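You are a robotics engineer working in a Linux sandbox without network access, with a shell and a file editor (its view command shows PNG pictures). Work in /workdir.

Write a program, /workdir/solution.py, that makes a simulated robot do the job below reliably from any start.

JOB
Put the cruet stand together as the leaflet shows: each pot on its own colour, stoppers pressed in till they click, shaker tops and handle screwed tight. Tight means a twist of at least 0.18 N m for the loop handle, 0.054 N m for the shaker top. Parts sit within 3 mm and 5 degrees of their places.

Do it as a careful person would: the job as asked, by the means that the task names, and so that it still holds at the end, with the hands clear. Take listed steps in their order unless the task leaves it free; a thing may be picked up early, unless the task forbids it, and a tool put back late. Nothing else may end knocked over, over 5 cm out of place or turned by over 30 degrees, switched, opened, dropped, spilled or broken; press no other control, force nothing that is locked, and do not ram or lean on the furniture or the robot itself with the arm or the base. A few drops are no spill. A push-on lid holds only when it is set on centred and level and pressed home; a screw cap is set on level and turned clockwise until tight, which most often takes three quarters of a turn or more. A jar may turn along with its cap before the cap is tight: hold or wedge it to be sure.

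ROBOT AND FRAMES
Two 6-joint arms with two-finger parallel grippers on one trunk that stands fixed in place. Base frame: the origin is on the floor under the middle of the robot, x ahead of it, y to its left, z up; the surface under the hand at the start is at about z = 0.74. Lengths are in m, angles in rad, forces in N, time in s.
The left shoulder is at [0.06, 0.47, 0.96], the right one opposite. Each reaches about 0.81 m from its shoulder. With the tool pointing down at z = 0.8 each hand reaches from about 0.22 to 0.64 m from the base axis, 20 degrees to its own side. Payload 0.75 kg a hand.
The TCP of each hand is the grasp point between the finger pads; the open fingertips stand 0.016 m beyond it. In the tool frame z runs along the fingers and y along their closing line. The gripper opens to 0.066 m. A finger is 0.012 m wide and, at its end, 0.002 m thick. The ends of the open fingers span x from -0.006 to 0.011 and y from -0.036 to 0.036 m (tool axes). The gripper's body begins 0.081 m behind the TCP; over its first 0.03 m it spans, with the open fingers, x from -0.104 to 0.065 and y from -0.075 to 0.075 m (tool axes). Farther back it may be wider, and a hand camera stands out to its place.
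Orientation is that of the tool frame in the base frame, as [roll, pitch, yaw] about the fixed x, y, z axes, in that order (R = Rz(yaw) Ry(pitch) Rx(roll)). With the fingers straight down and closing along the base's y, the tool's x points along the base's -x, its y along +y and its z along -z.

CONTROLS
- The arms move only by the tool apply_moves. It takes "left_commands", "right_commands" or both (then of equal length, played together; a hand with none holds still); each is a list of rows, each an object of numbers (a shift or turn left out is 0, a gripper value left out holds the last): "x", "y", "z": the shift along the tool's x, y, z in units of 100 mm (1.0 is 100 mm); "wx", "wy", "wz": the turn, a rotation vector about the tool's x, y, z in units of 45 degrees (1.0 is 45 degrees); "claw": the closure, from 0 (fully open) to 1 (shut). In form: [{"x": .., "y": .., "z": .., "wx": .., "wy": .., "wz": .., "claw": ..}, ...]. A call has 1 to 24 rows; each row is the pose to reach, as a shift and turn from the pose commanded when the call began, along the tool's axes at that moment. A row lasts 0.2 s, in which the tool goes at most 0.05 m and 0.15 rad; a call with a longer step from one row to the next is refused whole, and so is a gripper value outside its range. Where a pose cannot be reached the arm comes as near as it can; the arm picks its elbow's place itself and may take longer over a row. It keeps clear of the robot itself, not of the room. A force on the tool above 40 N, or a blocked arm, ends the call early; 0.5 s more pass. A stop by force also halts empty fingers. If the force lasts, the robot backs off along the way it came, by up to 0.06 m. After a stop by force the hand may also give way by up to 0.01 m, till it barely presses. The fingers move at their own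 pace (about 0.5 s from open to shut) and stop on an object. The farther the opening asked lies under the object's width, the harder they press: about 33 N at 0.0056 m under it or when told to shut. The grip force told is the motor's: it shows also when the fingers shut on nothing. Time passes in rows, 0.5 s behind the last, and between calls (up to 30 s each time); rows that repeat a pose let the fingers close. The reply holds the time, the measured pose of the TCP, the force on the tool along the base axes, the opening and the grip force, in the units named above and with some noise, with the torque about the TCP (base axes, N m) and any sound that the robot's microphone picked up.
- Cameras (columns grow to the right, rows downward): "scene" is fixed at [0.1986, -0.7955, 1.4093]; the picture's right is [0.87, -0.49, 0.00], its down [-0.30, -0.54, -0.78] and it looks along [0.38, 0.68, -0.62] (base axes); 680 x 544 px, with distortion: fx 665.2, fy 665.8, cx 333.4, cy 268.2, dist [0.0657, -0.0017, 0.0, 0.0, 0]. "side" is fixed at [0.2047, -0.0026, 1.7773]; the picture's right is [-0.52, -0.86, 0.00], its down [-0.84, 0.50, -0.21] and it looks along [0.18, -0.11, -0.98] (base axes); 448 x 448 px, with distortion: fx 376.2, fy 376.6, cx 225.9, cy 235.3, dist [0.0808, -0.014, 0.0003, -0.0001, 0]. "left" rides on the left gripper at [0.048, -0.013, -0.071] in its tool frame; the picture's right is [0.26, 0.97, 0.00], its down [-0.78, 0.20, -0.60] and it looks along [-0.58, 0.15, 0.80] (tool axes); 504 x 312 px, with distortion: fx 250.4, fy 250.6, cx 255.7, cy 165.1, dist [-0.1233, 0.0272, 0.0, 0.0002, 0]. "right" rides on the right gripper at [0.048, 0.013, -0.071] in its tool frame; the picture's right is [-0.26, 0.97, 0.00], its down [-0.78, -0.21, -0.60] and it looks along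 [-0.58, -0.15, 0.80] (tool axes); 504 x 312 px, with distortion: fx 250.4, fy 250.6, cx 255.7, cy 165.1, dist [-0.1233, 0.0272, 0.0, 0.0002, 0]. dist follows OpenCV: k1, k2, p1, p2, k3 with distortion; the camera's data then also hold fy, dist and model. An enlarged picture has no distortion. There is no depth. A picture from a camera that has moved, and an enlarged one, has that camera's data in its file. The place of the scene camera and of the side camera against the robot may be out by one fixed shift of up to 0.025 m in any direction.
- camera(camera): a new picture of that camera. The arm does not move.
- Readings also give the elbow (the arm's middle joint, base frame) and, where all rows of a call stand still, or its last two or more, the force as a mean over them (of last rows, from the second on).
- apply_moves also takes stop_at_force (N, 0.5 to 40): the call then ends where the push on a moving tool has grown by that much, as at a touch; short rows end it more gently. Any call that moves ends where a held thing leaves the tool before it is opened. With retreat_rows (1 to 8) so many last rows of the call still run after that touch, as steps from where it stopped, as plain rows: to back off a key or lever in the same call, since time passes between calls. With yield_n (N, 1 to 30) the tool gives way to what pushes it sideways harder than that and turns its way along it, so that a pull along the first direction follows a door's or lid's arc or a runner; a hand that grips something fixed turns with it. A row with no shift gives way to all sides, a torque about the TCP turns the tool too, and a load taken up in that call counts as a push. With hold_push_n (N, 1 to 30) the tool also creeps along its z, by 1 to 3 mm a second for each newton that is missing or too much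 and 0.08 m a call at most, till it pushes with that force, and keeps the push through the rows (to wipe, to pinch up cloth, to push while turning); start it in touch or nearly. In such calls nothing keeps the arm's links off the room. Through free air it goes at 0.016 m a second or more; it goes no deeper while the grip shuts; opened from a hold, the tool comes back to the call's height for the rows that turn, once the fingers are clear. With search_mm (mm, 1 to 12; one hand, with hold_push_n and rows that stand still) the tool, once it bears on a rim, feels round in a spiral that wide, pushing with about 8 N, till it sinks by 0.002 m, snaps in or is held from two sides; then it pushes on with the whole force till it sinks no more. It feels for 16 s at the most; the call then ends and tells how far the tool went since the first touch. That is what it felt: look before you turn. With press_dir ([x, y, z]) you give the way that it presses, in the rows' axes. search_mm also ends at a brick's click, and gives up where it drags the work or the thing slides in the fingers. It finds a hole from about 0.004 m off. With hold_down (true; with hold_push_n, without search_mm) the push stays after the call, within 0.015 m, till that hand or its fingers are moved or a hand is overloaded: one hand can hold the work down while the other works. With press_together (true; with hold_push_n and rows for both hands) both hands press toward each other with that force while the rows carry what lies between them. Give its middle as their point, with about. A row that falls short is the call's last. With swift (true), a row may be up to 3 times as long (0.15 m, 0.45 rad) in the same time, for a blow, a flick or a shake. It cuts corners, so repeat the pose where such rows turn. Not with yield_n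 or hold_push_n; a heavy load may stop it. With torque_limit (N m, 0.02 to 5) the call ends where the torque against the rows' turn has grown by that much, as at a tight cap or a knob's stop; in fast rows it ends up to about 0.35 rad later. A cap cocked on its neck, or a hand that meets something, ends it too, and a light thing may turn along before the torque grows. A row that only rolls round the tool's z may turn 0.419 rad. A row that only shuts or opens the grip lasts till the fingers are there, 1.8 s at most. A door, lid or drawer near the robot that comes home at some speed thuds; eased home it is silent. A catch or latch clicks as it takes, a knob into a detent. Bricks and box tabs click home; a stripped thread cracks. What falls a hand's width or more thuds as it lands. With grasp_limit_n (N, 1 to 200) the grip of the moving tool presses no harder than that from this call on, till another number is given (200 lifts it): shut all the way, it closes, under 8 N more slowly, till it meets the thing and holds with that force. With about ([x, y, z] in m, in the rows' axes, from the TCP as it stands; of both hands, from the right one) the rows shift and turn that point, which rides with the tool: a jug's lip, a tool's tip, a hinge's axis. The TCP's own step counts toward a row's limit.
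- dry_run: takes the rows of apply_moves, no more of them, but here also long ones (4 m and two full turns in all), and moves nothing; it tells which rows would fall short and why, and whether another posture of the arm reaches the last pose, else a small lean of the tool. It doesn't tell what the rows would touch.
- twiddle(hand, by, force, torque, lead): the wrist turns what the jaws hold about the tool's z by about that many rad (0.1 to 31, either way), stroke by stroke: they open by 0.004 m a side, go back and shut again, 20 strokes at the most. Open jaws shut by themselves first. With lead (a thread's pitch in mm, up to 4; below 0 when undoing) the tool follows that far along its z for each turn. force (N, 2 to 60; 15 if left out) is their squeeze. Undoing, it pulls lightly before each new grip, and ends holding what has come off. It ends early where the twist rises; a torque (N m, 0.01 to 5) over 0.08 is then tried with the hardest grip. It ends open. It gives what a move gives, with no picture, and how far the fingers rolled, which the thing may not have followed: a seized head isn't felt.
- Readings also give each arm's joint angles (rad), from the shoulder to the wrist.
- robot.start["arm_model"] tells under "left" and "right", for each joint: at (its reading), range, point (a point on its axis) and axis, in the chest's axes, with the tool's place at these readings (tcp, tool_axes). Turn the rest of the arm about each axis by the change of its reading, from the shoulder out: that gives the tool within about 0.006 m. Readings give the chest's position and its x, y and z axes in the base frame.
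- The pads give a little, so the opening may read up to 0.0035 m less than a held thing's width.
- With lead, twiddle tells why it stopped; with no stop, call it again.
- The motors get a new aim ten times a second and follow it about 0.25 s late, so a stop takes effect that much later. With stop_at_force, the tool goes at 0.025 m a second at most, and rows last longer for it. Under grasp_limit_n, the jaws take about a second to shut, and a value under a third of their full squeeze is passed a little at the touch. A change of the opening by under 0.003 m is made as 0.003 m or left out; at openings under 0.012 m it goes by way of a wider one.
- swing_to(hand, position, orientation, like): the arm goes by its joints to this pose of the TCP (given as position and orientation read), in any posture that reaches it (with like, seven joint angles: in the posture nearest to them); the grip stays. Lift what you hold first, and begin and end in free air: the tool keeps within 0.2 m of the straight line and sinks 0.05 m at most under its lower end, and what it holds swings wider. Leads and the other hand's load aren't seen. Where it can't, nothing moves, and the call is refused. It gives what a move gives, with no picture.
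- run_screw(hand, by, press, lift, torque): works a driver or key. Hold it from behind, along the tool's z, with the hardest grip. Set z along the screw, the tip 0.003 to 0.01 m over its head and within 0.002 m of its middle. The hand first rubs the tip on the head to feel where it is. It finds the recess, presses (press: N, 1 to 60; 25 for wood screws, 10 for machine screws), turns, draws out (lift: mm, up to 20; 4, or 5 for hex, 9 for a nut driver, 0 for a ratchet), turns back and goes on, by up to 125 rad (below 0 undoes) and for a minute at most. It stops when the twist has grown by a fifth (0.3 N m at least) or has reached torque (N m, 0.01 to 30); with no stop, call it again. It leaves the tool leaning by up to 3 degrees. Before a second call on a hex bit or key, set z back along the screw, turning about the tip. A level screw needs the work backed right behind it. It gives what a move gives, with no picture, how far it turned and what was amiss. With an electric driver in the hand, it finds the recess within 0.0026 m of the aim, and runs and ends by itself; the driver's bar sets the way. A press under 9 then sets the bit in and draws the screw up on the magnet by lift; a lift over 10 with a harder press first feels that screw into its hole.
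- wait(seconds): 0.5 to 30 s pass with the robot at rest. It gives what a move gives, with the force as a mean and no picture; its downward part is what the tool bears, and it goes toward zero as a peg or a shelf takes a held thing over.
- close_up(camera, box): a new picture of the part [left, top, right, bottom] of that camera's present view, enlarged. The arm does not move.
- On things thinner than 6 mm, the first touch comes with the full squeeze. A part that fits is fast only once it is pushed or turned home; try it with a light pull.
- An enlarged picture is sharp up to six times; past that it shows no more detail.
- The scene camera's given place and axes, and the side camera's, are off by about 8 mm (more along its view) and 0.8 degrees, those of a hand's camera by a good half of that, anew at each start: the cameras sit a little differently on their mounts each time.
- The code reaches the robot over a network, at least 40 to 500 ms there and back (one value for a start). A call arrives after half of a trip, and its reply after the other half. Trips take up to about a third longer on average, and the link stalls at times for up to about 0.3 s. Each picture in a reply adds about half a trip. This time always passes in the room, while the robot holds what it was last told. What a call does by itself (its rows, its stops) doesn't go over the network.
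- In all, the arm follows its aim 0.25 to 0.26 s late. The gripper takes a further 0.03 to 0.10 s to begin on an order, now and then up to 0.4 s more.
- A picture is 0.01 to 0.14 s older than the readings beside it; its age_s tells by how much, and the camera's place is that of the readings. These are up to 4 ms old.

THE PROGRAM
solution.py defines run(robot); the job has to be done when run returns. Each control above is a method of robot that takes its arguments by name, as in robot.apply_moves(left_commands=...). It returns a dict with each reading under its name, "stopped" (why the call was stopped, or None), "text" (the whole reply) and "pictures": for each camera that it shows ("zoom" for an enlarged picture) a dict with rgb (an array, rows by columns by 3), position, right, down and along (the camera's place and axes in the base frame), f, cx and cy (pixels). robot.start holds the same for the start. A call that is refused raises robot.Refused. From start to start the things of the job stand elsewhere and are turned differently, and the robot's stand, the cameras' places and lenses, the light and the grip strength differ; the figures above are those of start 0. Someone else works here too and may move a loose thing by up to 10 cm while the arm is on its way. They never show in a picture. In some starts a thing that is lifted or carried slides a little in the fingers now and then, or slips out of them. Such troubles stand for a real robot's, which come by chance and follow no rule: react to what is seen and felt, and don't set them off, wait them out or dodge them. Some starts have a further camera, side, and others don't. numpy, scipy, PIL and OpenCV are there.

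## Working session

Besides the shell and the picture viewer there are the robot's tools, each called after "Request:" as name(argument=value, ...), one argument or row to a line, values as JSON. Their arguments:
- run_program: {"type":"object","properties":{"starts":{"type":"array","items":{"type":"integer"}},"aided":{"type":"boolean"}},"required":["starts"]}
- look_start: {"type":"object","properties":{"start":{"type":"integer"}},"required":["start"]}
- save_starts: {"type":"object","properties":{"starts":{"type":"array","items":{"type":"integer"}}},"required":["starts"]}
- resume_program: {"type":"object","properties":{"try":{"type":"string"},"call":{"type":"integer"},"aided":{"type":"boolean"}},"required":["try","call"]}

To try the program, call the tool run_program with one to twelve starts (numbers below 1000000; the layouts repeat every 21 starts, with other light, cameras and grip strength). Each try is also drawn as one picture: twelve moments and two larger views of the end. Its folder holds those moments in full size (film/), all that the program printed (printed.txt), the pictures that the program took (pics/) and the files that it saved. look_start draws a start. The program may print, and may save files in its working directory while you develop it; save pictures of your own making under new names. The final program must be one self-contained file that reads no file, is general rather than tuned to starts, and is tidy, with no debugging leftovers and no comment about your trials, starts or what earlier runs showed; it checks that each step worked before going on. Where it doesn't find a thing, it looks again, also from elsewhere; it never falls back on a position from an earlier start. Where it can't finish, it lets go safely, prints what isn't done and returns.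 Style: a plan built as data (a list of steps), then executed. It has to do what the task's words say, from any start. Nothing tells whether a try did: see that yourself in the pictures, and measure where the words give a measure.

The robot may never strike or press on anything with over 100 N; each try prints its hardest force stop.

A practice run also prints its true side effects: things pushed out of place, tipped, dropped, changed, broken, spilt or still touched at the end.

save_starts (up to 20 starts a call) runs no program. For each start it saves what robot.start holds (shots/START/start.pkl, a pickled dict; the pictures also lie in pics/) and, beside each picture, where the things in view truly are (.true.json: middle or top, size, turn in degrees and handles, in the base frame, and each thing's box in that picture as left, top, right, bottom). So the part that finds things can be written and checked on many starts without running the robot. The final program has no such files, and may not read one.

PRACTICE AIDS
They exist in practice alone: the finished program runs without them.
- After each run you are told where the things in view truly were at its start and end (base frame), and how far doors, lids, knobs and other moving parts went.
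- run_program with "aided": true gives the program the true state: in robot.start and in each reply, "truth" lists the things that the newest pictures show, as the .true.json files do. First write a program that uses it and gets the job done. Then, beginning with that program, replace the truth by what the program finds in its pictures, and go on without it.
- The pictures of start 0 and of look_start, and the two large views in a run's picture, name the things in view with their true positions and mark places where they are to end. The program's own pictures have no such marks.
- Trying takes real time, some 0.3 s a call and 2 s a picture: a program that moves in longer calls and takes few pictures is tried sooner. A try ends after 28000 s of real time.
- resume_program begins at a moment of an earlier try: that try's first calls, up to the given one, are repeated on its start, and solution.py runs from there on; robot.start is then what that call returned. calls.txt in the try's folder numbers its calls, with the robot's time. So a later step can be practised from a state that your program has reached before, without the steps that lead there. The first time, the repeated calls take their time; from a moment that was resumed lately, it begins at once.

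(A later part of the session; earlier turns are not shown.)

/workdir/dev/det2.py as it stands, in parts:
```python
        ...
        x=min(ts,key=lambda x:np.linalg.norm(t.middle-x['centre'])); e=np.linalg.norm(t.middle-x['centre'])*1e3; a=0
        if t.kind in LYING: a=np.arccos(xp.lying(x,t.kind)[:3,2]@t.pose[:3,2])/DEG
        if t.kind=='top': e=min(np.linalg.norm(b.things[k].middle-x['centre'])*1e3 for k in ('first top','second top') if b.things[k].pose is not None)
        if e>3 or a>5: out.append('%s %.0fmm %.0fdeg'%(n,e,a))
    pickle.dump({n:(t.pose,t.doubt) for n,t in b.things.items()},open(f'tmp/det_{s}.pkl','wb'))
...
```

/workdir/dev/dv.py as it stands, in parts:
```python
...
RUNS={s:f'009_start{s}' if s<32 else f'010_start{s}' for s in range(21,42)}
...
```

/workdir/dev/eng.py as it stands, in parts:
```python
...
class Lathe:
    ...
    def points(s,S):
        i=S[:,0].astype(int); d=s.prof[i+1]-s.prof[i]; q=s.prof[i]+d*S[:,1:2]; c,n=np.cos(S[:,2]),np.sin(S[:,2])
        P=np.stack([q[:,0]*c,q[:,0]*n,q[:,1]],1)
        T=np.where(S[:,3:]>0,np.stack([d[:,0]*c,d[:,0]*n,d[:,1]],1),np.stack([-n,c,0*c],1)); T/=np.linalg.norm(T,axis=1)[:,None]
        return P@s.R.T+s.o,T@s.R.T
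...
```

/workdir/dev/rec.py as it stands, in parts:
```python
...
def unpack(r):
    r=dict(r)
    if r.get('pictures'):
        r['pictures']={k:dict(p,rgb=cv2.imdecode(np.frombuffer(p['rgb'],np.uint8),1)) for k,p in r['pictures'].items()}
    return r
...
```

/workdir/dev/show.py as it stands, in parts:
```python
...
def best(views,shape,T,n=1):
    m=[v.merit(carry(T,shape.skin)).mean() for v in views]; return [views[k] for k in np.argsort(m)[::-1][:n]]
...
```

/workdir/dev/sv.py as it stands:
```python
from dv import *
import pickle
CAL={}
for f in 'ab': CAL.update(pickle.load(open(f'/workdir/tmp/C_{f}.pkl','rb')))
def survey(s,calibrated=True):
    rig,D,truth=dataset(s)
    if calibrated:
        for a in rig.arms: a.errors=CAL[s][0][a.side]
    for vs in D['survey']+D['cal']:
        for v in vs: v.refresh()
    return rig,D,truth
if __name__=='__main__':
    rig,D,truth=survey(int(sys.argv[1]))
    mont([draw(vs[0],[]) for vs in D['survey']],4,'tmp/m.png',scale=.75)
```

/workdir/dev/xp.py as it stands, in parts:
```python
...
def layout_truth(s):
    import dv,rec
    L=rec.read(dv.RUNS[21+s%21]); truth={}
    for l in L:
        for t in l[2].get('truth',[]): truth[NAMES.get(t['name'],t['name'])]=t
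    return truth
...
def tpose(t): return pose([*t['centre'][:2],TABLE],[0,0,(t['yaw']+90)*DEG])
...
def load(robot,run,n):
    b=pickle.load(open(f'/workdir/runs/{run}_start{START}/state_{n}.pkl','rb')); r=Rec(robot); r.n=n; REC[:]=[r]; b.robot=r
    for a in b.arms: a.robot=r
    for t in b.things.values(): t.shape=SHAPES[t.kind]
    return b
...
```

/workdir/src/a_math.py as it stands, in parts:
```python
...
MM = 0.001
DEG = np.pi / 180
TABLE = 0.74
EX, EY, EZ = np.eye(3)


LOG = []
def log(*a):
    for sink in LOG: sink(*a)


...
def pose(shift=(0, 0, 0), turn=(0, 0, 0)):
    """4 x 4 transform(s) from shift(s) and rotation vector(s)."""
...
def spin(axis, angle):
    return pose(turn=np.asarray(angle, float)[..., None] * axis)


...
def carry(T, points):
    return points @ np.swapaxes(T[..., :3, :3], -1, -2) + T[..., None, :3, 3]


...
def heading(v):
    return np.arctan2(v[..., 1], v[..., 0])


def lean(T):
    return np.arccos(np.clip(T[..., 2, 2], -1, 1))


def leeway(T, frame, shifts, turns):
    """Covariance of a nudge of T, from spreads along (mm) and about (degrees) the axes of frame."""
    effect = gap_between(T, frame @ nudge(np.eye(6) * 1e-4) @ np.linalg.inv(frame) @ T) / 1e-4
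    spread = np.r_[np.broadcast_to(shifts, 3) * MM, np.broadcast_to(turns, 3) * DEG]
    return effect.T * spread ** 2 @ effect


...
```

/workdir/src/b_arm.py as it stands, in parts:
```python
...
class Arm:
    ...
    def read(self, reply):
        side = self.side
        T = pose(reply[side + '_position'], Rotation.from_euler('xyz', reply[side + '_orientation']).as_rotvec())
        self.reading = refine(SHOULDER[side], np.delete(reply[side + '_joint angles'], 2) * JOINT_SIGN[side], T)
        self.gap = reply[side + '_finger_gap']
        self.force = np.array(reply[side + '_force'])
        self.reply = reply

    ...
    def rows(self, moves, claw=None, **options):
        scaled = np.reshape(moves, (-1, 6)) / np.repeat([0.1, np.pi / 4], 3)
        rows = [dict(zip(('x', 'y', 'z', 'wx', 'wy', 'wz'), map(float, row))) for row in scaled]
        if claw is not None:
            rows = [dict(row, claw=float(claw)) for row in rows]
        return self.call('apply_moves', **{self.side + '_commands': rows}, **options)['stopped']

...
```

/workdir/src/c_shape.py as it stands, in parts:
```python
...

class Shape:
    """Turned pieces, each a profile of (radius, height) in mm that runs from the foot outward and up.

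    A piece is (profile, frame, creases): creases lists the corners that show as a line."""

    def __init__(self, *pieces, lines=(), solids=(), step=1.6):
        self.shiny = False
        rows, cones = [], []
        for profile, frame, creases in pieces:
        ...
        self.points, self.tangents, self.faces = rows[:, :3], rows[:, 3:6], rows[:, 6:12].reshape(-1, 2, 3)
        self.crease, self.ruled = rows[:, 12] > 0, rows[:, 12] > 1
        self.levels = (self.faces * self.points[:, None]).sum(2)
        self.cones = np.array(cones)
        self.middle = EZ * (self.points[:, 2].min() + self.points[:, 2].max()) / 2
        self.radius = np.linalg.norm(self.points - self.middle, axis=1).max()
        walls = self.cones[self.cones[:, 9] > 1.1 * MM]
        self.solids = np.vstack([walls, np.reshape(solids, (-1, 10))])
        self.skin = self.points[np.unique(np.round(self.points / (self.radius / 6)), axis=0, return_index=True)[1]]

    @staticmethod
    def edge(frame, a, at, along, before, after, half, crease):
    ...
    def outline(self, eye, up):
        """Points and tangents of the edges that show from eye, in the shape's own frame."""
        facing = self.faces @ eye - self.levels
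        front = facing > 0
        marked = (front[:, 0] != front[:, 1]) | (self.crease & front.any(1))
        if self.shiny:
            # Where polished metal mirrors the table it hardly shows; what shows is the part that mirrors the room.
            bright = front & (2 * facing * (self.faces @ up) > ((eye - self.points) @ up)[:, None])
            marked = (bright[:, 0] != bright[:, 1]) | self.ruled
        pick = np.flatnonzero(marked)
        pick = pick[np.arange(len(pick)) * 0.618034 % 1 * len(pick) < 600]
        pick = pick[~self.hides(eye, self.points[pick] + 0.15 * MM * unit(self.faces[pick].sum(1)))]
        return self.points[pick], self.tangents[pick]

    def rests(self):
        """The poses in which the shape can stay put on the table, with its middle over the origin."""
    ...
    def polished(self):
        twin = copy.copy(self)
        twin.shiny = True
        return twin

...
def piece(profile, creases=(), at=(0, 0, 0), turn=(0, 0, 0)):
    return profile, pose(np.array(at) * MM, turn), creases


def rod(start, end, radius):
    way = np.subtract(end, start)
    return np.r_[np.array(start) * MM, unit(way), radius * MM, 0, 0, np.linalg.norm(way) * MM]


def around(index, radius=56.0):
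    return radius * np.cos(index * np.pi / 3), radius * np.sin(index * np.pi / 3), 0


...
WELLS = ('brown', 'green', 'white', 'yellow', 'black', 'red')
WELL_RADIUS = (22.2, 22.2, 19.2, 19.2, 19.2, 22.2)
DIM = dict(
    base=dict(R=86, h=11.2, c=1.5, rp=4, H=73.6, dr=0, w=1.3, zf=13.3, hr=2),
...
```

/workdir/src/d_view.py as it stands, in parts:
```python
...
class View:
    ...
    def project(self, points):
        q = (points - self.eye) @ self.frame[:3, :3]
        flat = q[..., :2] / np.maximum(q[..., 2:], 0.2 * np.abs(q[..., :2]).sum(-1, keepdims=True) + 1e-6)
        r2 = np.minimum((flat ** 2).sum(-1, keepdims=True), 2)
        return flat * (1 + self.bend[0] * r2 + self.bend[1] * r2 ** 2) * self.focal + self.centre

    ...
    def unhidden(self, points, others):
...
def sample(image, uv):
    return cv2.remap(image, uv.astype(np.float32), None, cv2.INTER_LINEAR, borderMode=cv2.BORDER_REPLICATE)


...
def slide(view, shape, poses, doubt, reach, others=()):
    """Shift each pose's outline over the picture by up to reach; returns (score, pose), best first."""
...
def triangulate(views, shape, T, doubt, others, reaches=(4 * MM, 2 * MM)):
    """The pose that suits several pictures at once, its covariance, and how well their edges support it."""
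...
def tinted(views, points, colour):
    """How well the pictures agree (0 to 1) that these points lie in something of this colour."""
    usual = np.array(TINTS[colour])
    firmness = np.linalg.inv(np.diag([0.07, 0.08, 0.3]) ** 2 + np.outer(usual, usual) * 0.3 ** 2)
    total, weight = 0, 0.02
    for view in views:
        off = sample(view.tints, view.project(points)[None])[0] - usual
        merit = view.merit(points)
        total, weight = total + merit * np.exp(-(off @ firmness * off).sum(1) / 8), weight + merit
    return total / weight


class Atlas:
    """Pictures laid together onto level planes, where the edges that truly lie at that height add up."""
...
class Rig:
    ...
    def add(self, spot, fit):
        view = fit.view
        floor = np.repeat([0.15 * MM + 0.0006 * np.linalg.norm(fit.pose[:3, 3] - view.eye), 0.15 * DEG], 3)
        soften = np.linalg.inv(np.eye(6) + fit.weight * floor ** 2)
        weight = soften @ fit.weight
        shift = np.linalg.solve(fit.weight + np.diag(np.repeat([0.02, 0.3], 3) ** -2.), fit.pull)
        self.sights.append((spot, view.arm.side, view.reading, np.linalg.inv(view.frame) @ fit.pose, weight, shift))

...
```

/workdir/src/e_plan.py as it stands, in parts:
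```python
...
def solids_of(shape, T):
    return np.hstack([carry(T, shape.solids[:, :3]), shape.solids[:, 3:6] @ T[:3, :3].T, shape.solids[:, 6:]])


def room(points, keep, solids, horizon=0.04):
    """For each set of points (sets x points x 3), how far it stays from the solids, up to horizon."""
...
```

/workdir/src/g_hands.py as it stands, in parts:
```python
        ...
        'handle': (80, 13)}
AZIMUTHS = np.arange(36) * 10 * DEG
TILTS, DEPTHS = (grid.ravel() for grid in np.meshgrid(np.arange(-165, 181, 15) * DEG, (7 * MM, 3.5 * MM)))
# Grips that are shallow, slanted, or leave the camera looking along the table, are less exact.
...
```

```bash
cd /workdir && cp src/c_shape.py dev/c_shape_dims.py && python3 - <<'E'
s=open('src/c_shape.py').read()
i=s.index("DIM = dict(")
s=s[:i]+'''LOOP_HEIGHT = 117.2
BOARD = np.array([(99.8, 25.8, 9.5), (-99.8, 25.8, 9.5), (-99.8, -25.8, 9.5), (99.8, -25.8, 9.5)])
TUBE = np.stack([21 + 4.4 * np.cos(np.arange(21) * np.pi / 10), 4.4 * np.sin(np.arange(21) * np.pi / 10)], 1).round(9)
SHAPES = {
    'base': Shape(piece([(0, 0), (85.45, 0), (85.45, 11), (84.45, 12), (0, 12)]),
                  piece([(4, 12), (4, 73), (3, 74), (0, 74)]),
                  *[piece([(r + 1.4, 16), (r + 0.1, 14), (0, 14)], (1,), around(i)) for i, r in enumerate(WELL_RADIUS)],
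                  step=2.5),
    'gallery': Shape(piece([(0, 0), (10.5, 0), (10.5, 19.2), (9.7, 20), (5.4, 20), (4.6, 19.2), (4.6, 2)], (5,)),
                     *[piece([(r + 0.3, 0), (r + 2.65, 0), (r + 2.65, 7.3), (r + 2.45, 7.5), (r + 0.9, 7.5),
                              (r + 0.3, 6.9), (r + 0.3, 0)], (), around(i)) for i, r in enumerate(WELL_RADIUS)],
                     lines=[carry(spin(EZ, i * np.pi / 3), np.array([(10, y, 7), (53 - r, y, 7)]))
                            for i, r in enumerate(WELL_RADIUS) for y in (-2.8, 2.8)],
                     solids=[rod((0, 0, 3.5), np.add(around(i, 36), (0, 0, 3.5)), 3.5) for i in range(6)], step=2.5),
    'collar': Shape(piece([(0, 0), (9.15, 0), (10, 0.85), (10, 29.15), (9.15, 30), (5.9, 30), (4.6, 28.7), (4.6, 2)],
                          (3, 6)), step=1.2),
    'cruet': Shape(piece([(0, 0), (20.3, 0), (21.1, 0.8), (21.1, 69), (10.95, 91.6), (10.95, 107.4), (10.35, 108),
                          (8, 108), (7.1, 107.1), (7.1, 80)], (8,))),
    'shaker': Shape(piece([(0, 0), (16.9, 0), (18.1, 1.2), (18.1, 51.8), (17.2, 52.6), (14.3, 52.6), (14.3, 60),
                           (13.3, 61), (11.4, 61), (11.1, 60.7), (11.1, 30)], (9,))),
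    'crock': Shape(piece([(0, 0), (17.1, 0), (18.1, 1), (18.1, 51.7), (17.8, 52), (15.5, 52), (14.75, 51.25),
                          (14.75, 4)], (6,))),
    'liner': Shape(piece([(0, 0), (12.85, 0), (14.1, 1.25), (14.1, 42), (18, 42), (18, 50.6), (17.6, 51), (12.15, 51),
                          (11, 49.85), (11, 4)], (8,))),
    'lid': Shape(piece([(0, 0), (10.2, 0), (10.2, 6.4), (18.1, 6.4), (18.1, 8.9), (5.3, 11), (7.1, 14.3), (7.1, 23.4),
                        (3.7, 27), (0, 27)]), step=1.2),
    'top': Shape(piece([(0, 0), (18.05, 0), (18.05, 10.15), (15.6, 16.4), (10.1, 20), (0, 20)], (4,)), step=1.2),
    'stopper': Shape(piece([(0, 0), (4.9, 0), (6.35, 1.45), (6.35, 11.1), (9.75, 11.1), (10.45, 11.8), (10.45, 14.1),
                            (9.75, 14.8), (7.1, 14.8), (10, 20.1), (10, 30.1), (6.2, 35), (0, 35)]), step=1),
    'handle': Shape(piece([(0, 0), (12, 0), (12.2, 0.2), (12.2, 4.8), (12, 5), (8.5, 5), (6.55, 96.9), (0, 96.9)]),
                    piece(TUBE, (), (0, 0, LOOP_HEIGHT), EY * np.pi / 2)),
    'rest': Shape(*[piece([(10.9, 9.5), (10.9, 22), (7, 22), (7, 9.5)], (1, 2), (x, 0, 0)) for x in (-24, 26, 76)],
                  piece([(3.8, 9.5), (3.8, 29.5), (0, 29.5)], (), (-76.2, 0, 0)),
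                  lines=np.stack([BOARD, np.roll(BOARD, 1, 0)], 1), step=2.5,
                  solids=[rod((-100, y, 5), (100, y, 5), 5.5) for y in np.linspace(-21.5, 21.5, 6)]),
}
'''
s=s.replace('''        self.skin = self.points[np.unique(np.round(self.points / (self.radius / 6)), axis=0, return_index=True)[1]]
''','''        self.skin = self.points[np.unique(np.round(self.points / (self.radius / 6)), axis=0, return_index=True)[1]]
        self.core = self.middle + 0.8 * (thinned(self.skin, 24) - self.middle)
''')
s=s.replace('''        pick = np.flatnonzero(marked)
        pick = pick[np.arange(len(pick)) * 0.618034 % 1 * len(pick) < 600]
''','''        pick = thinned(np.flatnonzero(marked), 600)
''')
s=s.replace('''class Shape:''','''def thinned(rows, count):
    """About count of the rows, evenly spread but with no regular stride."""
    return rows[np.arange(len(rows)) * 0.618034 % 1 * len(rows) < count]


class Shape:''')
open('src/c_shape.py','w').write(s)
E
cat > src/f_scout.py <<'E'
from f_bench import *

STATIONS = ((0.25, 15, 1.08, 0, 0), (0.45, 60, 1.05, 0, 55), (0.58, 52, 1.0, 30, 140), (0.6, 15, 1.0, 30, 140),
            (0.42, 35, 1.02, 30, 140))
LYING = ('stopper', 'handle')
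# Lift in mm, slope and roll in degrees, of a thing that lies partly on the rest.
PROPPED = {'stopper': [(5, slope, 0) for slope in (-40, -20, 20, 40)] + [(10, 0, 0)],
           'handle': [(lift, slope, roll) for lift, slope in ((4, -5), (4, 5), (9, 0)) for roll in (-20, 0, 20)]}


def lies(T):
    return 0.3 < lean(T) < 2.8


def attitudes(kind, fallen):
    """The poses over the origin in which a kind is usually found, or all that it can come to rest in."""
    shape, poses = SHAPES[kind], []
    for rest in [np.eye(4)] if kind in ('rest', 'base') else shape.rests():
        if fallen or (lies(rest) if kind in LYING else lean(rest) < 0.3):
            span = 2 * np.pi if lies(rest) or kind == 'rest' else np.pi / 3 if kind in ('base', 'gallery') else 0
            count = int(span * shape.radius / (5.5 * MM)) + 1
            poses += list(spin(EZ, np.arange(count) * span / count) @ rest)
    return poses


def seen_as(thing, T):
    return thing.shape.polished() if POL and thing.kind == 'handle' and lean(T) > 1 else thing.shape
import os; POL=int(os.environ.get('POL',1))


class Scout(Bench):
    """Finding the things, and the arms' own errors."""

    def identify(self, views, things, fallen=False):
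        """Give a pose to each of these things that the pictures show."""
        atlas, peaks = Atlas(views), {}
        for thing in things:
            shape = thing.shape
            if thing.kind not in peaks:
                peaks[thing.kind] = atlas.peaks(shape, attitudes(thing.kind, fallen), 250)
            scores, poses = peaks[thing.kind]
            colours = tinted(views, carry(poses, shape.core), thing.colour).mean(1)
            scores = scores * colours * self.vacant(thing, poses)
            order = [k for k in np.argsort(-scores)[:5] if scores[k] > max(0.05, 0.6 * scores.max())]
            tried = [self.examine(views, thing, poses[k]) for k in order]
            tried = [(T, doubt, support, tinted(views, carry(T, shape.core), thing.colour).mean()) for T, doubt, support in tried]
            log('identify', thing.name, *['%s %.2f sup %.2f col %.2f |' % (carry(t[0], shape.middle[None])[0, :2].round(3), scores[k], t[2], t[3]) for k, t in zip(order, tried)])
            tried = [entry for entry in tried if entry[2] > 0.25 and entry[3] > 0.25 and self.vacant(thing, entry[0])]
            if tried:
                thing.pose, thing.doubt, thing.sup, thing.col = max(tried, key=lambda entry: entry[2] * entry[3])
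                thing.second = sorted([0] + [e[2] * e[3] for e in tried if np.linalg.norm((e[0] - thing.pose)[:3, 3]) > 0.03])[-1]

    def vacant(self, thing, poses):
        """Whether the thing could be at these poses without being inside another."""
        skin = carry(poses, thing.shape.skin)
        skin[..., 2] = np.maximum(skin[..., 2], TABLE + 3.6 * MM)
        return room(skin, 0, self.solids(thing, *[self.things['rest']] * (thing.kind in LYING))) > -3 * MM

    def examine(self, views, thing, T):
        """Fit a thing that seems to be at T in the pictures that show it best: pose, covariance and support."""
        shape, others, rest = seen_as(thing, T), self.others(None, thing), self.things['rest']
        skin = carry(T, shape.skin)
        merits = [np.mean(view.merit(skin) * view.unhidden(skin, others)) for view in views]
        chosen = []
        for k in np.argsort(merits)[::-1]:
            if merits[k] > 0.15 * max(merits) and all(np.linalg.norm(views[k].eye - v.eye) > 0.02 for v in chosen):
                chosen.append(views[k])
        middle = pose(carry(T, shape.middle[None])[0])
        starts, shifts, turns = [T], (3, 3, 0.7), (1, 1, 2 if thing.kind in ('gallery', 'rest') else 0.1)
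        if lies(T) and chosen:
            ways, turns = [(0, 0, 0)], (2, 2, 8)
            if rest.pose is not None and room(skin[None], 0, solids_of(rest.shape, rest.pose)) < 6 * MM:
                ways, shifts, turns = ways + PROPPED.get(thing.kind, []), 3, 10
            yaws = AZIMUTHS[::2] if shape.radius < 0.04 else np.array([0])
            starts = [middle @ pose(lift * MM * EZ, yaw * EZ) @ np.linalg.inv(middle) @ T @ pose(shape.middle)
                      @ spin(EY, slope * DEG) @ spin(EZ, roll * DEG) @ pose(-shape.middle)
                      for lift, slope, roll in ways for yaw in yaws]
            slid = slide(chosen[0], shape, starts, leeway(T, middle, (5, 5, 0.1), 0.1), 8 * MM, others)
            starts = [start for _, start in slid[:5]] or [T]
        found = []
        for start in starts:
            doubt = leeway(start, pose(carry(start, shape.middle[None])[0]), shifts, turns)
            found.append(triangulate(chosen[:3], shape, start, doubt, others))
        return max(found, key=lambda entry: entry[2])

    def spot_base(self, views):
        """The base's rough pose, from whichever single picture shows it best."""
        shape, found = self.base.shape, [(0.1, None)]
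        wells = np.array([np.add(around(k), (0, 0, 14)) for k in range(6)]) * MM
        for view in views:
            for score, T in zip(*Atlas([view], 3 * MM).peaks(shape, attitudes('base', False)[::2], 3)):
                match = np.array([tinted([view], carry(T, wells), colour) for colour in WELLS])
                found += [(score * np.roll(match, -k, 1).diagonal().mean(), T @ spin(EZ, k * np.pi / 3)) for k in range(6)]
        log('base', *sorted((round(float(s), 2) for s, _ in found), reverse=True)[:5])
        return max(found, key=lambda entry: entry[0])[1]
E
python3 - <<'E'
import re
s=open('/workdir/src/d_view.py').read()
s=s.replace('''        off = sample(view.tints, view.project(points)[None])[0] - usual
        merit = view.merit(points)
        total, weight = total + merit * np.exp(-(off @ firmness * off).sum(1) / 8), weight + merit''','''        off = sample(view.tints, view.project(points).reshape(1, -1, 2)).reshape(points.shape) - usual
        merit = view.merit(points)
        total, weight = total + merit * np.exp(-(off @ firmness * off).sum(-1) / 8), weight + merit''')
open('/workdir/src/d_view.py','w').write(s)
s=open('/workdir/src/g_hands.py').read()
s=s.replace("AZIMUTHS = np.arange(36) * 10 * DEG\n","")
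open('/workdir/src/g_hands.py','w').write(s)
s=open('/workdir/src/a_math.py').read()
s=s.replace("EX, EY, EZ = np.eye(3)\n","EX, EY, EZ = np.eye(3)\nAZIMUTHS = np.arange(36) * 10 * DEG\n")
open('/workdir/src/a_math.py','w').write(s)
s=open('/workdir/dev/det2.py').read()
s=s.replace("        if e>3 or a>5: out.append('%s %.0fmm %.0fdeg'%(n,e,a))","        if e>3.5 or a>6 or t.sup*t.col<.3 or t.second>.7*t.sup*t.col and n!='first top': out.append('%s %.0fmm %.0fd s%.2f c%.2f r%.1f'%(n,e,a,t.sup,t.col,t.second/t.sup/t.col))")
open('/workdir/dev/det2.py','w').write(s)
E
export OMP_NUM_THREADS=1; (python3 dev/det2.py $(seq 21 31) > tmp/o1.txt 2>&1 & python3 dev/det2.py $(seq 32 41) > tmp/o2.txt 2>&1; wait); cat tmp/o1.txt tmp/o2.txt
```

```text
21 26s ['second top 1mm 0d s0.68 c0.78 r0.9', 'sauce stopper 1mm 18d s0.55 c0.76 r0.7', 'vinegar stopper 1mm 8d s0.63 c0.85 r0.4']
22 31s ['first top 134mm 0d s0.64 c0.89 r0.8', 'second top 134mm 0d s0.56 c0.89 r0.9', 'sauce stopper 3mm 90d s0.57 c0.83 r0.7', 'oil stopper 2mm 8d s0.57 c0.77 r0.3', 'vinegar stopper 2mm 7d s0.62 c0.90 r0.5']
23 23s ['pepper shaker 1mm 0d s0.65 c0.74 r0.9', 'first top 492mm 0d s0.61 c0.86 r0.8', 'second top 492mm 0d s0.59 c0.86 r0.8', 'sauce stopper 2mm 62d s0.74 c0.87 r0.4', 'oil stopper 1mm 171d s0.59 c0.89 r0.0', 'vinegar stopper 1mm 176d s0.62 c0.82 r0.5']
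24 23s ['pepper shaker 2mm 0d s0.66 c0.83 r0.7', 'handle 5mm 7d s0.33 c0.82 r0.0', 'collar 1mm 0d s0.57 c0.77 r0.8', 'second top 1mm 0d s0.62 c0.84 r0.9', 'sauce stopper 1mm 173d s0.57 c0.85 r0.5', 'oil stopper 99mm 165d s0.33 c0.40 r0.9', 'vinegar stopper 156mm 64d s0.45 c0.64 r0.9']
25 22s ['sauce cruet 4mm 0d s0.69 c0.68 r0.0', 'second top 1mm 0d s0.57 c0.86 r0.9', 'sauce stopper 1mm 90d s0.62 c0.87 r0.7', 'oil stopper 2mm 8d s0.61 c0.88 r0.0', 'vinegar stopper 2mm 8d s0.66 c0.79 r0.4']
26 22s ['oil cruet 1mm 0d s0.50 c0.57 r0.0', 'vinegar cruet 2mm 0d s0.45 c0.62 r0.9', 'collar 1mm 0d s0.50 c0.73 r0.7', 'first top 165mm 0d s0.57 c0.76 r0.8', 'second top 165mm 0d s0.57 c0.76 r0.8', 'sauce stopper 1mm 91d s0.48 c0.81 r0.7', 'oil stopper 2mm 171d s0.52 c0.78 r0.0', 'vinegar stopper 3mm 6d s0.53 c0.89 r0.5']
27 21s ['pepper shaker 1mm 0d s0.66 c0.78 r0.8', 'collar 1mm 0d s0.61 c0.75 r0.7', 'first top 299mm 0d s0.33 c0.89 r0.8', 'second top 299mm 0d s0.32 c0.88 r0.8', 'sauce stopper 1mm 91d s0.60 c0.89 r0.0', 'oil stopper 2mm 171d s0.47 c0.90 r0.0']
28 23s ['pepper shaker 1mm 0d s0.63 c0.73 r0.8', 'first top 4mm 0d s0.43 c0.91 r1.0', 'second top 4mm 0d s0.42 c0.91 r0.9', 'sauce stopper 1mm 172d s0.64 c0.78 r0.6', 'vinegar stopper 2mm 173d s0.62 c0.83 r0.6']
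29 21s ['pepper shaker 1mm 0d s0.64 c0.70 r0.8', 'first top 49mm 0d s0.38 c0.77 r1.0', 'second top 49mm 0d s0.32 c0.89 r0.9', 'sauce stopper 3mm 131d s0.59 c0.81 r0.6', 'oil stopper 1mm 8d s0.54 c0.92 r0.0', 'vinegar stopper 175mm 76d s0.48 c0.50 r0.9']
30 23s ['pepper shaker 3mm 0d s0.54 c0.82 r0.7', 'first top 286mm 0d s0.52 c0.84 r0.8', 'second top 286mm 0d s0.55 c0.84 r0.7', 'sauce stopper 2mm 170d s0.48 c0.82 r0.6', 'oil stopper 2mm 88d s0.54 c0.90 r0.0', 'vinegar stopper 2mm 7d s0.49 c0.90 r0.6']
31 22s ['collar 1mm 0d s0.54 c0.80 r0.8', 'sauce stopper 1mm 6d s0.67 c0.77 r0.5', 'oil stopper 1mm 94d s0.55 c0.73 r0.6', 'vinegar stopper 1mm 171d s0.56 c0.80 r0.5']
32 28s ['collar 1mm 0d s0.48 c0.81 r0.8', 'first top 0mm 0d s0.31 c0.84 r1.0', 'second top 0mm 0d s0.40 c0.82 r0.8', 'sauce stopper 1mm 172d s0.58 c0.80 r0.0', 'oil stopper 0mm 171d s0.57 c0.87 r0.0', 'vinegar stopper 1mm 175d s0.49 c0.72 r0.7']
33 24s ['pepper shaker 1mm 0d s0.69 c0.69 r0.8', 'first top 428mm 0d s0.48 c0.71 r1.0', 'second top 428mm 0d s0.59 c0.72 r0.8', 'sauce stopper 1mm 173d s0.63 c0.86 r0.5', 'oil stopper 2mm 172d s0.58 c0.91 r0.0', 'vinegar stopper 2mm 172d s0.58 c0.88 r0.4']
34 22s ['pepper shaker 1mm 0d s0.62 c0.76 r0.9', 'handle 3mm 7d s0.41 c0.83 r0.0', 'collar 1mm 0d s0.58 c0.67 r0.9', 'first top 420mm 0d s0.61 c0.85 r0.7', 'second top 420mm 0d s0.63 c0.85 r0.7', 'sauce stopper 1mm 173d s0.68 c0.79 r0.5', 'oil stopper 1mm 172d s0.63 c0.91 r0.5', 'vinegar stopper 1mm 175d s0.60 c0.85 r0.4']
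35 22s ['pepper shaker 1mm 0d s0.65 c0.74 r0.9', 'first top 116mm 0d s0.61 c0.85 r0.6', 'second top 116mm 0d s0.59 c0.85 r0.6', 'sauce stopper 1mm 172d s0.65 c0.79 r0.0', 'oil stopper 2mm 7d s0.64 c0.86 r0.0', 'vinegar stopper 1mm 5d s0.60 c0.79 r0.7']
36 22s ['pepper shaker 1mm 0d s0.62 c0.73 r0.9', 'handle 1mm 2d s0.53 c0.81 r0.7', 'second top 1mm 0d s0.53 c0.88 r0.9', 'sauce stopper 1mm 89d s0.63 c0.87 r0.6', 'oil stopper 1mm 8d s0.64 c0.82 r0.0', 'vinegar stopper 0mm 172d s0.60 c0.88 r0.4']
37 21s ['vinegar cruet 2mm 0d s0.54 c0.64 r0.7', 'pepper shaker 1mm 0d s0.58 c0.75 r1.0', 'first top 295mm 0d s0.66 c0.88 r0.6', 'second top 295mm 0d s0.41 c0.84 r0.8', 'oil stopper 1mm 6d s0.62 c0.90 r0.0', 'vinegar stopper 1mm 173d s0.60 c0.82 r0.4']
38 23s ['pepper shaker 0mm 0d s0.73 c0.70 r0.7', 'second top 1mm 0d s0.56 c0.89 r1.0', 'sauce stopper 1mm 8d s0.61 c0.87 r0.6', 'oil stopper 2mm 6d s0.62 c0.86 r0.2', 'vinegar stopper 1mm 6d s0.66 c0.90 r0.4']
39 23s ['collar 1mm 0d s0.58 c0.70 r0.9', 'second top 2mm 0d s0.61 c0.82 r1.0', 'sauce stopper 2mm 175d s0.59 c0.86 r0.6', 'oil stopper 1mm 7d s0.59 c0.83 r0.0', 'vinegar stopper 2mm 176d s0.54 c0.90 r0.5']
40 22s ['pepper shaker 1mm 0d s0.51 c0.78 r0.9', 'sauce stopper 0mm 6d s0.58 c0.85 r0.6', 'oil stopper 3mm 10d s0.55 c0.74 r0.3']
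41 23s ['handle 5mm 6d s0.42 c0.49 r0.0', 'second top 1mm 0d s0.65 c0.82 r1.0', 'sauce stopper 1mm 90d s0.59 c0.81 r0.7', 'oil stopper 2mm 7d s0.60 c0.89 r0.0', 'vinegar stopper 1mm 6d s0.63 c0.88 r0.4']
```

```bash
cd /workdir && grep -h "top" tmp/det_22.txt tmp/det_23.txt tmp/det_27.txt tmp/det_29.txt| grep -v stopper; OMP_NUM_THREADS=1 python3 dev/show.py 22,23,26,27,28,29,30,32,33,34 " top" 1 250
```

```text
identify first top [0.4  0.01] 0.41 sup 0.64 col 0.89 | [0.36 0.53] 0.33 sup 0.41 col 0.66 | [0.36 0.07] 0.33 sup 0.31 col 0.80 | [ 0.36 -0.12] 0.31 sup 0.57 col 0.81 | [0.38 0.59] 0.31 sup 0.28 col 0.76 |
identify second top [0.4  0.01] 0.41 sup 0.56 col 0.89 | [0.36 0.53] 0.33 sup 0.41 col 0.66 | [0.36 0.07] 0.33 sup 0.31 col 0.80 | [ 0.36 -0.12] 0.31 sup 0.57 col 0.81 | [0.38 0.59] 0.31 sup 0.28 col 0.76 |
identify first top [ 0.54 -0.23] 0.35 sup 0.61 col 0.86 | [0.35 0.29] 0.32 sup 0.46 col 0.79 | [0.31 0.47] 0.31 sup 0.33 col 0.63 | [0.33 0.54] 0.29 sup 0.32 col 0.74 | [0.28 0.19] 0.28 sup 0.51 col 0.84 |
identify second top [ 0.54 -0.23] 0.35 sup 0.59 col 0.86 | [0.35 0.29] 0.32 sup 0.46 col 0.79 | [0.31 0.47] 0.31 sup 0.33 col 0.63 | [0.33 0.54] 0.29 sup 0.32 col 0.74 | [0.28 0.19] 0.28 sup 0.51 col 0.84 |
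identify first top [ 0.35 -0.16] 0.34 sup 0.33 col 0.89 | [0.3  0.13] 0.32 sup 0.28 col 0.83 | [0.48 0.33] 0.31 sup 0.24 col 0.89 | [0.36 0.55] 0.28 sup 0.24 col 0.73 | [0.36 0.63] 0.27 sup 0.28 col 0.57 |
identify second top [ 0.35 -0.16] 0.34 sup 0.32 col 0.88 | [0.3  0.13] 0.32 sup 0.28 col 0.83 | [0.48 0.33] 0.31 sup 0.24 col 0.89 | [0.36 0.55] 0.28 sup 0.24 col 0.73 | [0.36 0.63] 0.27 sup 0.28 col 0.57 |
identify first top [0.33 0.14] 0.37 sup 0.38 col 0.77 | [0.32 0.2 ] 0.32 sup 0.29 col 0.90 | [ 0.34 -0.31] 0.31 sup 0.32 col 0.89 | [0.36 0.52] 0.30 sup 0.30 col 0.66 | [ 0.4  -0.17] 0.24 sup 0.15 col 0.77 |
identify second top [0.33 0.14] 0.37 sup 0.16 col 0.79 | [0.32 0.2 ] 0.32 sup 0.29 col 0.90 | [ 0.34 -0.31] 0.31 sup 0.32 col 0.89 | [0.36 0.52] 0.30 sup 0.30 col 0.66 | [ 0.4  -0.17] 0.24 sup 0.15 col 0.77 |
```

View /workdir/tmp/m.png

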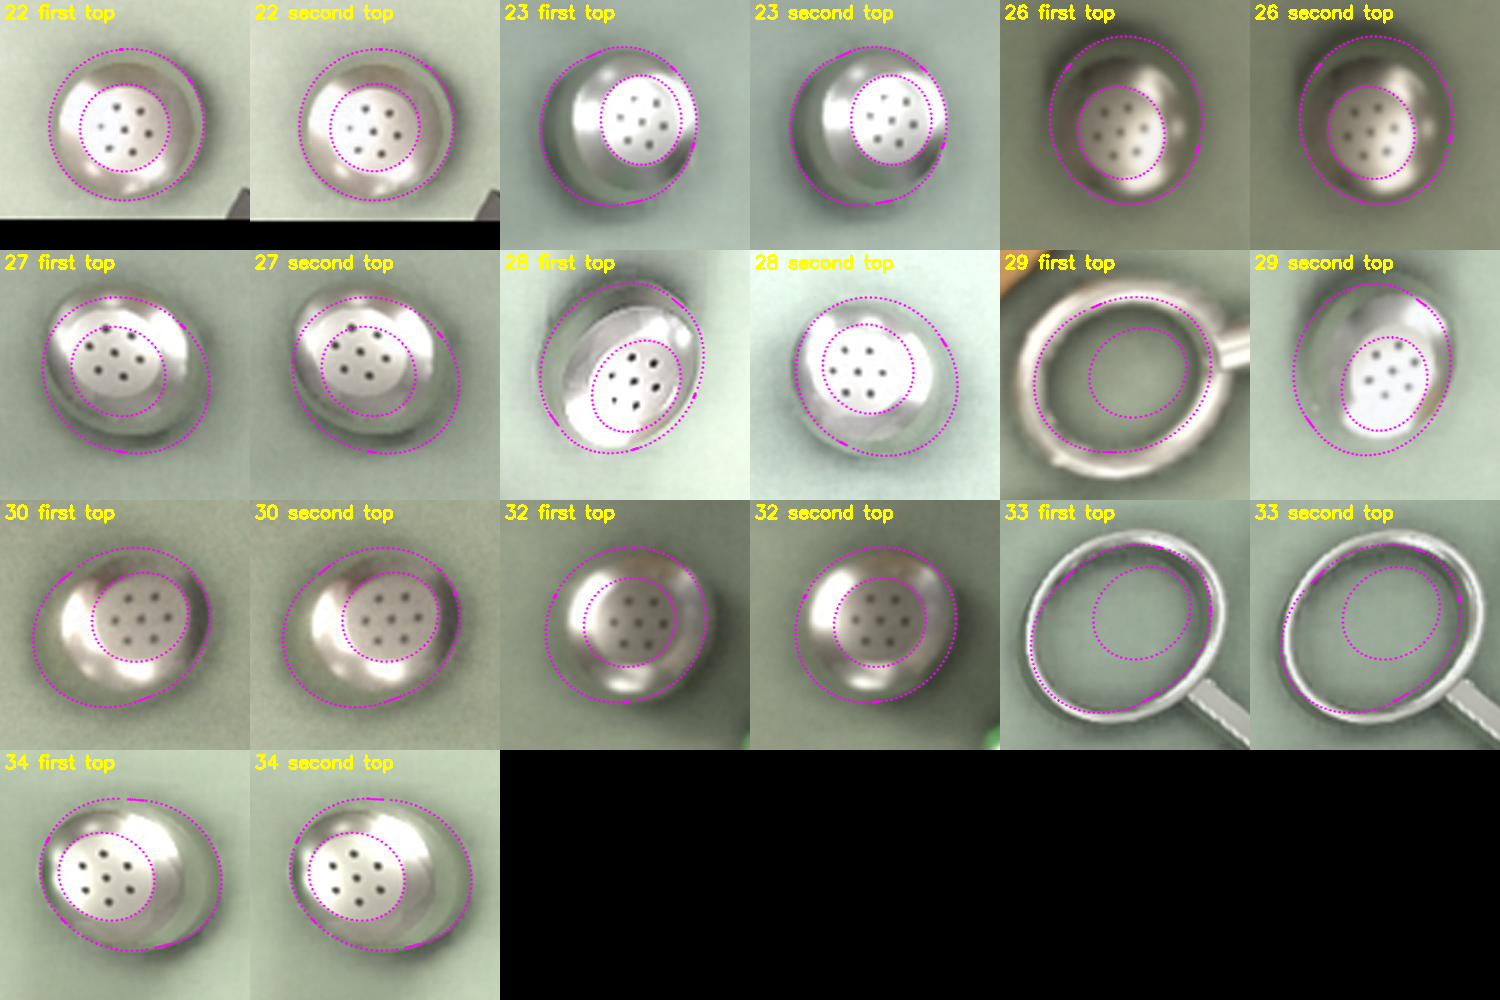

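```bash
cd /workdir && python3 - <<'E'
s=open('src/c_shape.py').read()
s=s.replace("piece(TUBE, (), (0, 0, LOOP_HEIGHT), EY * np.pi / 2)),","piece(TUBE, (), (0, 0, LOOP_HEIGHT), EY * np.pi / 2),\n                    solids=[rod((-4, 0, LOOP_HEIGHT), (4, 0, LOOP_HEIGHT), 22)]),")
open('src/c_shape.py','w').write(s)
s=open('src/f_scout.py').read()
s=s.replace("        skin = carry(poses, thing.shape.skin)\n","        skin = carry(poses, np.vstack([thing.shape.skin, thing.shape.core, thing.shape.middle]))\n").replace("(thing.kind in LYING))) > -3 * MM","(thing.kind in LYING))) > -2.5 * MM")
open('src/f_scout.py','w').write(s)
E
cat > dev/t5.py <<'E'
from sv import *; import xp; from f_scout import *
P=[(0, 0), (18.05, 0), (18.05, 10.15), (15.6, 16.4), (10.1, 20), (0, 20)]
V={'4':Shape(piece(P,(4,)),step=1.2),'34':Shape(piece(P,(3,4)),step=1.2),'234':Shape(piece(P,(2,3,4)),step=1.2),'23':Shape(piece(P,(2,3)),step=1.2)}
V['pol']=V['4'].polished(); res={k:[] for k in V}; rng=np.random.default_rng(0)
for s in range(21,42):
    rig,D,truth=survey(s); views=[vs[i] for vs in D['survey'] for i in (0,1,3)]
    b=Scout(type('R',(),dict(start=rec.unpack(rec.read(RUNS[s])[0][2])))); Pk=pickle.load(open(f'tmp/det_{s}.pkl','rb'))
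    for n,t in b.things.items():
        if t.kind!='top': t.pose=Pk[n][0]
    t=b.things['first top']; T0=CAL[s][1].get('shaker top0',None)
    for x in [x for x in truth if x['name']=='shaker top'][:1]:
        T0=xp.tpose(x)
        for k,sh in V.items():
            t.shape=sh
            for r in range(2):
                d=np.array([[2,1,0],[-1,-2,0]][r])*MM
                T,_,sup=b.examine(views,t,pose(d)@T0); res[k].append([*(T-T0)[:3,3]*1e3,sup])
for k,r in res.items():
    r=np.array(r); print(k,'mean',r.mean(0),'sd',r.std(0),'min sup',np.sort(r[:,3])[:6],'max err',np.sort(np.hypot(r[:,0]-r[:,0].mean(),r[:,1]))[-6:])
E
OMP_NUM_THREADS=1 python3 dev/t5.py
```

```text
4 mean [-0.35 -0.08 -0.11  0.52] sd [0.99 1.07 0.27 0.1 ] min sup [0.28 0.31 0.31 0.35 0.37 0.37] max err [2.19 2.38 2.77 2.83 3.   3.15]
34 mean [-0.13  0.05 -0.14  0.55] sd [0.68 0.96 0.27 0.09] min sup [0.34 0.35 0.35 0.37 0.43 0.43] max err [1.43 1.5  1.96 1.97 2.39 3.35]
234 mean [-0.27 -0.24 -0.11  0.51] sd [0.81 1.07 0.35 0.1 ] min sup [0.31 0.32 0.34 0.34 0.34 0.34] max err [1.79 2.09 2.28 2.6  3.27 3.27]
23 mean [-0.17 -0.33 -0.23  0.49] sd [0.81 1.17 0.35 0.1 ] min sup [0.31 0.32 0.34 0.34 0.34 0.34] max err [2.65 2.66 2.7  2.85 2.97 3.1 ]
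pol mean [ 0.01  0.38 -0.36  0.54] sd [0.67 0.8  0.3  0.06] min sup [0.45 0.45 0.45 0.45 0.46 0.46] max err [1.56 1.66 1.89 1.94 1.95 1.99]
```

```bash
cd /workdir && cat > dev/t6.py <<'E'
from sv import *; import xp,f_scout; from f_scout import *
f_scout.POL=0
res={}
for s in range(int(sys.argv[1]),int(sys.argv[2])):
    rig,D,truth=survey(s); views=[vs[i] for vs in D['survey'] for i in (0,1,3)]; tr=xp.layout_truth(s)
    b=Scout(type('R',(),dict(start=rec.unpack(rec.read(RUNS[s])[0][2])))); Pk=pickle.load(open(f'tmp/det_{s}.pkl','rb'))
    for n,t in b.things.items():
        if t.kind!='top': t.pose=Pk[n][0]
    for n in ('collar','gallery','handle'):
        t=b.things[n]; T0=t.pose
        for k,sh in (('plain',SHAPES[n]),('pol',SHAPES[n].polished())):
            t.shape=sh
            T,_,sup=b.examine(views,t,T0 if n!='handle' else pose(t.middle*(1,1,0)+TABLE*EZ,EZ*heading(T0[:3,2]))@SHAPES[n].rests()[1])
            e=(carry(T,sh.middle[None])[0]-tr[n]['centre'])*1e3
            res.setdefault((n,k),[]).append([*e,sup,lean(T)/DEG-tr[n]['tilt']])
        t.shape=SHAPES[n]
pickle.dump(res,open(f'tmp/r{sys.argv[1]}.pkl','wb'))
E
export OMP_NUM_THREADS=1; (python3 dev/t6.py 21 32 & python3 dev/t6.py 32 42; wait); python3 - <<'E'
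import pickle,numpy as np; np.set_printoptions(precision=2,suppress=True,linewidth=200)
a,b=(pickle.load(open(f'/workdir/tmp/r{k}.pkl','rb')) for k in (21,32))
for k in a:
    r=np.array(a[k]+b[k]); print(k,'mean',r.mean(0),'sd',r.std(0),'min sup',np.sort(r[:,3])[:4],'max err',np.sort(np.linalg.norm(r[:,:3],axis=1))[-4:])
E
```

```text
('collar', 'plain') mean [ 0.16  0.25 -0.63  0.58  0.61] sd [0.67 0.74 0.45 0.06 0.37] min sup [0.44 0.47 0.49 0.5 ] max err [1.62 1.68 1.78 1.97]
('collar', 'pol') mean [ 0.18  0.43 -0.4   0.5   0.44] sd [0.71 0.79 0.46 0.05 0.27] min sup [0.39 0.44 0.45 0.45] max err [1.81 1.9  1.92 2.2 ]
('gallery', 'plain') mean [0.02 0.82 0.19 0.57 0.47] sd [1.45 1.09 0.46 0.04 0.26] min sup [0.48 0.49 0.52 0.53] max err [2.61 2.72 2.76 2.99]
('gallery', 'pol') mean [-0.48  0.83  0.12  0.39  0.38] sd [1.69 1.15 0.43 0.05 0.25] min sup [0.28 0.3  0.3  0.34] max err [2.82 2.86 2.91 3.47]
('handle', 'plain') mean [-1.02  0.57 -0.9   0.47  0.38] sd [2.32 2.06 2.26 0.05 1.77] min sup [0.39 0.39 0.4  0.41] max err [6.15 6.19 6.4  7.37]
('handle', 'pol') mean [-0.43  0.66  0.16  0.46  0.31] sd [1.49 1.28 0.83 0.06 0.78] min sup [0.32 0.36 0.39 0.42] max err [2.57 3.05 4.85 5.23]
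```

```bash
cd /workdir && python3 - <<'E'
s=open('src/c_shape.py').read()
s=s.replace("(10.1, 20), (0, 20)], (4,))","(10.1, 20), (0, 20)], (3, 4))")
open('src/c_shape.py','w').write(s)
s=open('src/f_scout.py').read()
s=s.replace("""    return thing.shape.polished() if POL and thing.kind == 'handle' and lean(T) > 1 else thing.shape
import os; POL=int(os.environ.get('POL',1))
""","""    return thing.shape.polished() if thing.kind == 'top' or thing.kind == 'handle' and lies(T) else thing.shape
""")
open('src/f_scout.py','w').write(s)
s=open('dev/det2.py').read()
s=s.replace("if t.kind in LYING:","if t.kind=='stopper': a=abs(lean(t.pose)/DEG-x['tilt'])\n        if t.kind=='handle':")
open('dev/det2.py','w').write(s)
E
export OMP_NUM_THREADS=1; (python3 dev/det2.py $(seq 21 31) > tmp/o1.txt 2>&1 & python3 dev/det2.py $(seq 32 41) > tmp/o2.txt 2>&1; wait); cat tmp/o1.txt tmp/o2.txt;  python3 dev/show.py $(seq -s, 21 41) stopper 1 136
```

```text
21 21s []
22 23s ['sauce stopper 3mm 0d s0.57 c0.83 r0.7']
23 21s ['pepper shaker 1mm 0d s0.65 c0.74 r0.9']
24 21s ['pepper shaker 2mm 0d s0.66 c0.83 r0.7', 'handle 5mm 7d s0.33 c0.82 r0.0', 'collar 1mm 0d s0.57 c0.77 r0.8', 'oil stopper 610mm 1d s0.37 c0.33 r0.0', 'vinegar stopper 156mm 52d s0.45 c0.64 r0.9']
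25 20s ['sauce cruet 4mm 0d s0.69 c0.68 r0.0']
26 19s ['oil cruet 1mm 0d s0.50 c0.57 r0.0', 'vinegar cruet 2mm 0d s0.45 c0.62 r0.9', 'collar 1mm 0d s0.50 c0.73 r0.7']
27 19s ['pepper shaker 1mm 0d s0.66 c0.78 r0.8', 'collar 1mm 0d s0.61 c0.75 r0.7']
28 19s ['pepper shaker 1mm 0d s0.63 c0.73 r0.8']
29 20s ['pepper shaker 1mm 0d s0.64 c0.70 r0.8', 'sauce stopper 3mm 10d s0.59 c0.81 r0.6', 'vinegar stopper 175mm 57d s0.48 c0.50 r0.9']
30 18s ['pepper shaker 3mm 0d s0.54 c0.82 r0.7']
31 19s ['collar 1mm 0d s0.54 c0.80 r0.8']
32 22s ['collar 1mm 0d s0.48 c0.81 r0.8']
33 19s ['pepper shaker 1mm 0d s0.69 c0.69 r0.8']
34 21s ['pepper shaker 1mm 0d s0.62 c0.76 r0.9', 'handle 3mm 7d s0.41 c0.83 r0.0', 'collar 1mm 0d s0.58 c0.67 r0.9']
35 20s ['pepper shaker 1mm 0d s0.65 c0.74 r0.9', 'vinegar stopper 1mm 1d s0.60 c0.79 r0.7']
36 19s ['pepper shaker 1mm 0d s0.62 c0.73 r0.9']
37 19s ['vinegar cruet 2mm 0d s0.54 c0.64 r0.7', 'pepper shaker 1mm 0d s0.58 c0.75 r1.0']
38 21s ['pepper shaker 0mm 0d s0.73 c0.70 r0.7']
39 20s ['collar 1mm 0d s0.58 c0.70 r0.9']
40 20s ['pepper shaker 1mm 0d s0.51 c0.78 r0.9', 'oil stopper 3mm 8d s0.55 c0.74 r0.2']
41 18s ['handle 5mm 6d s0.42 c0.49 r0.0']
```

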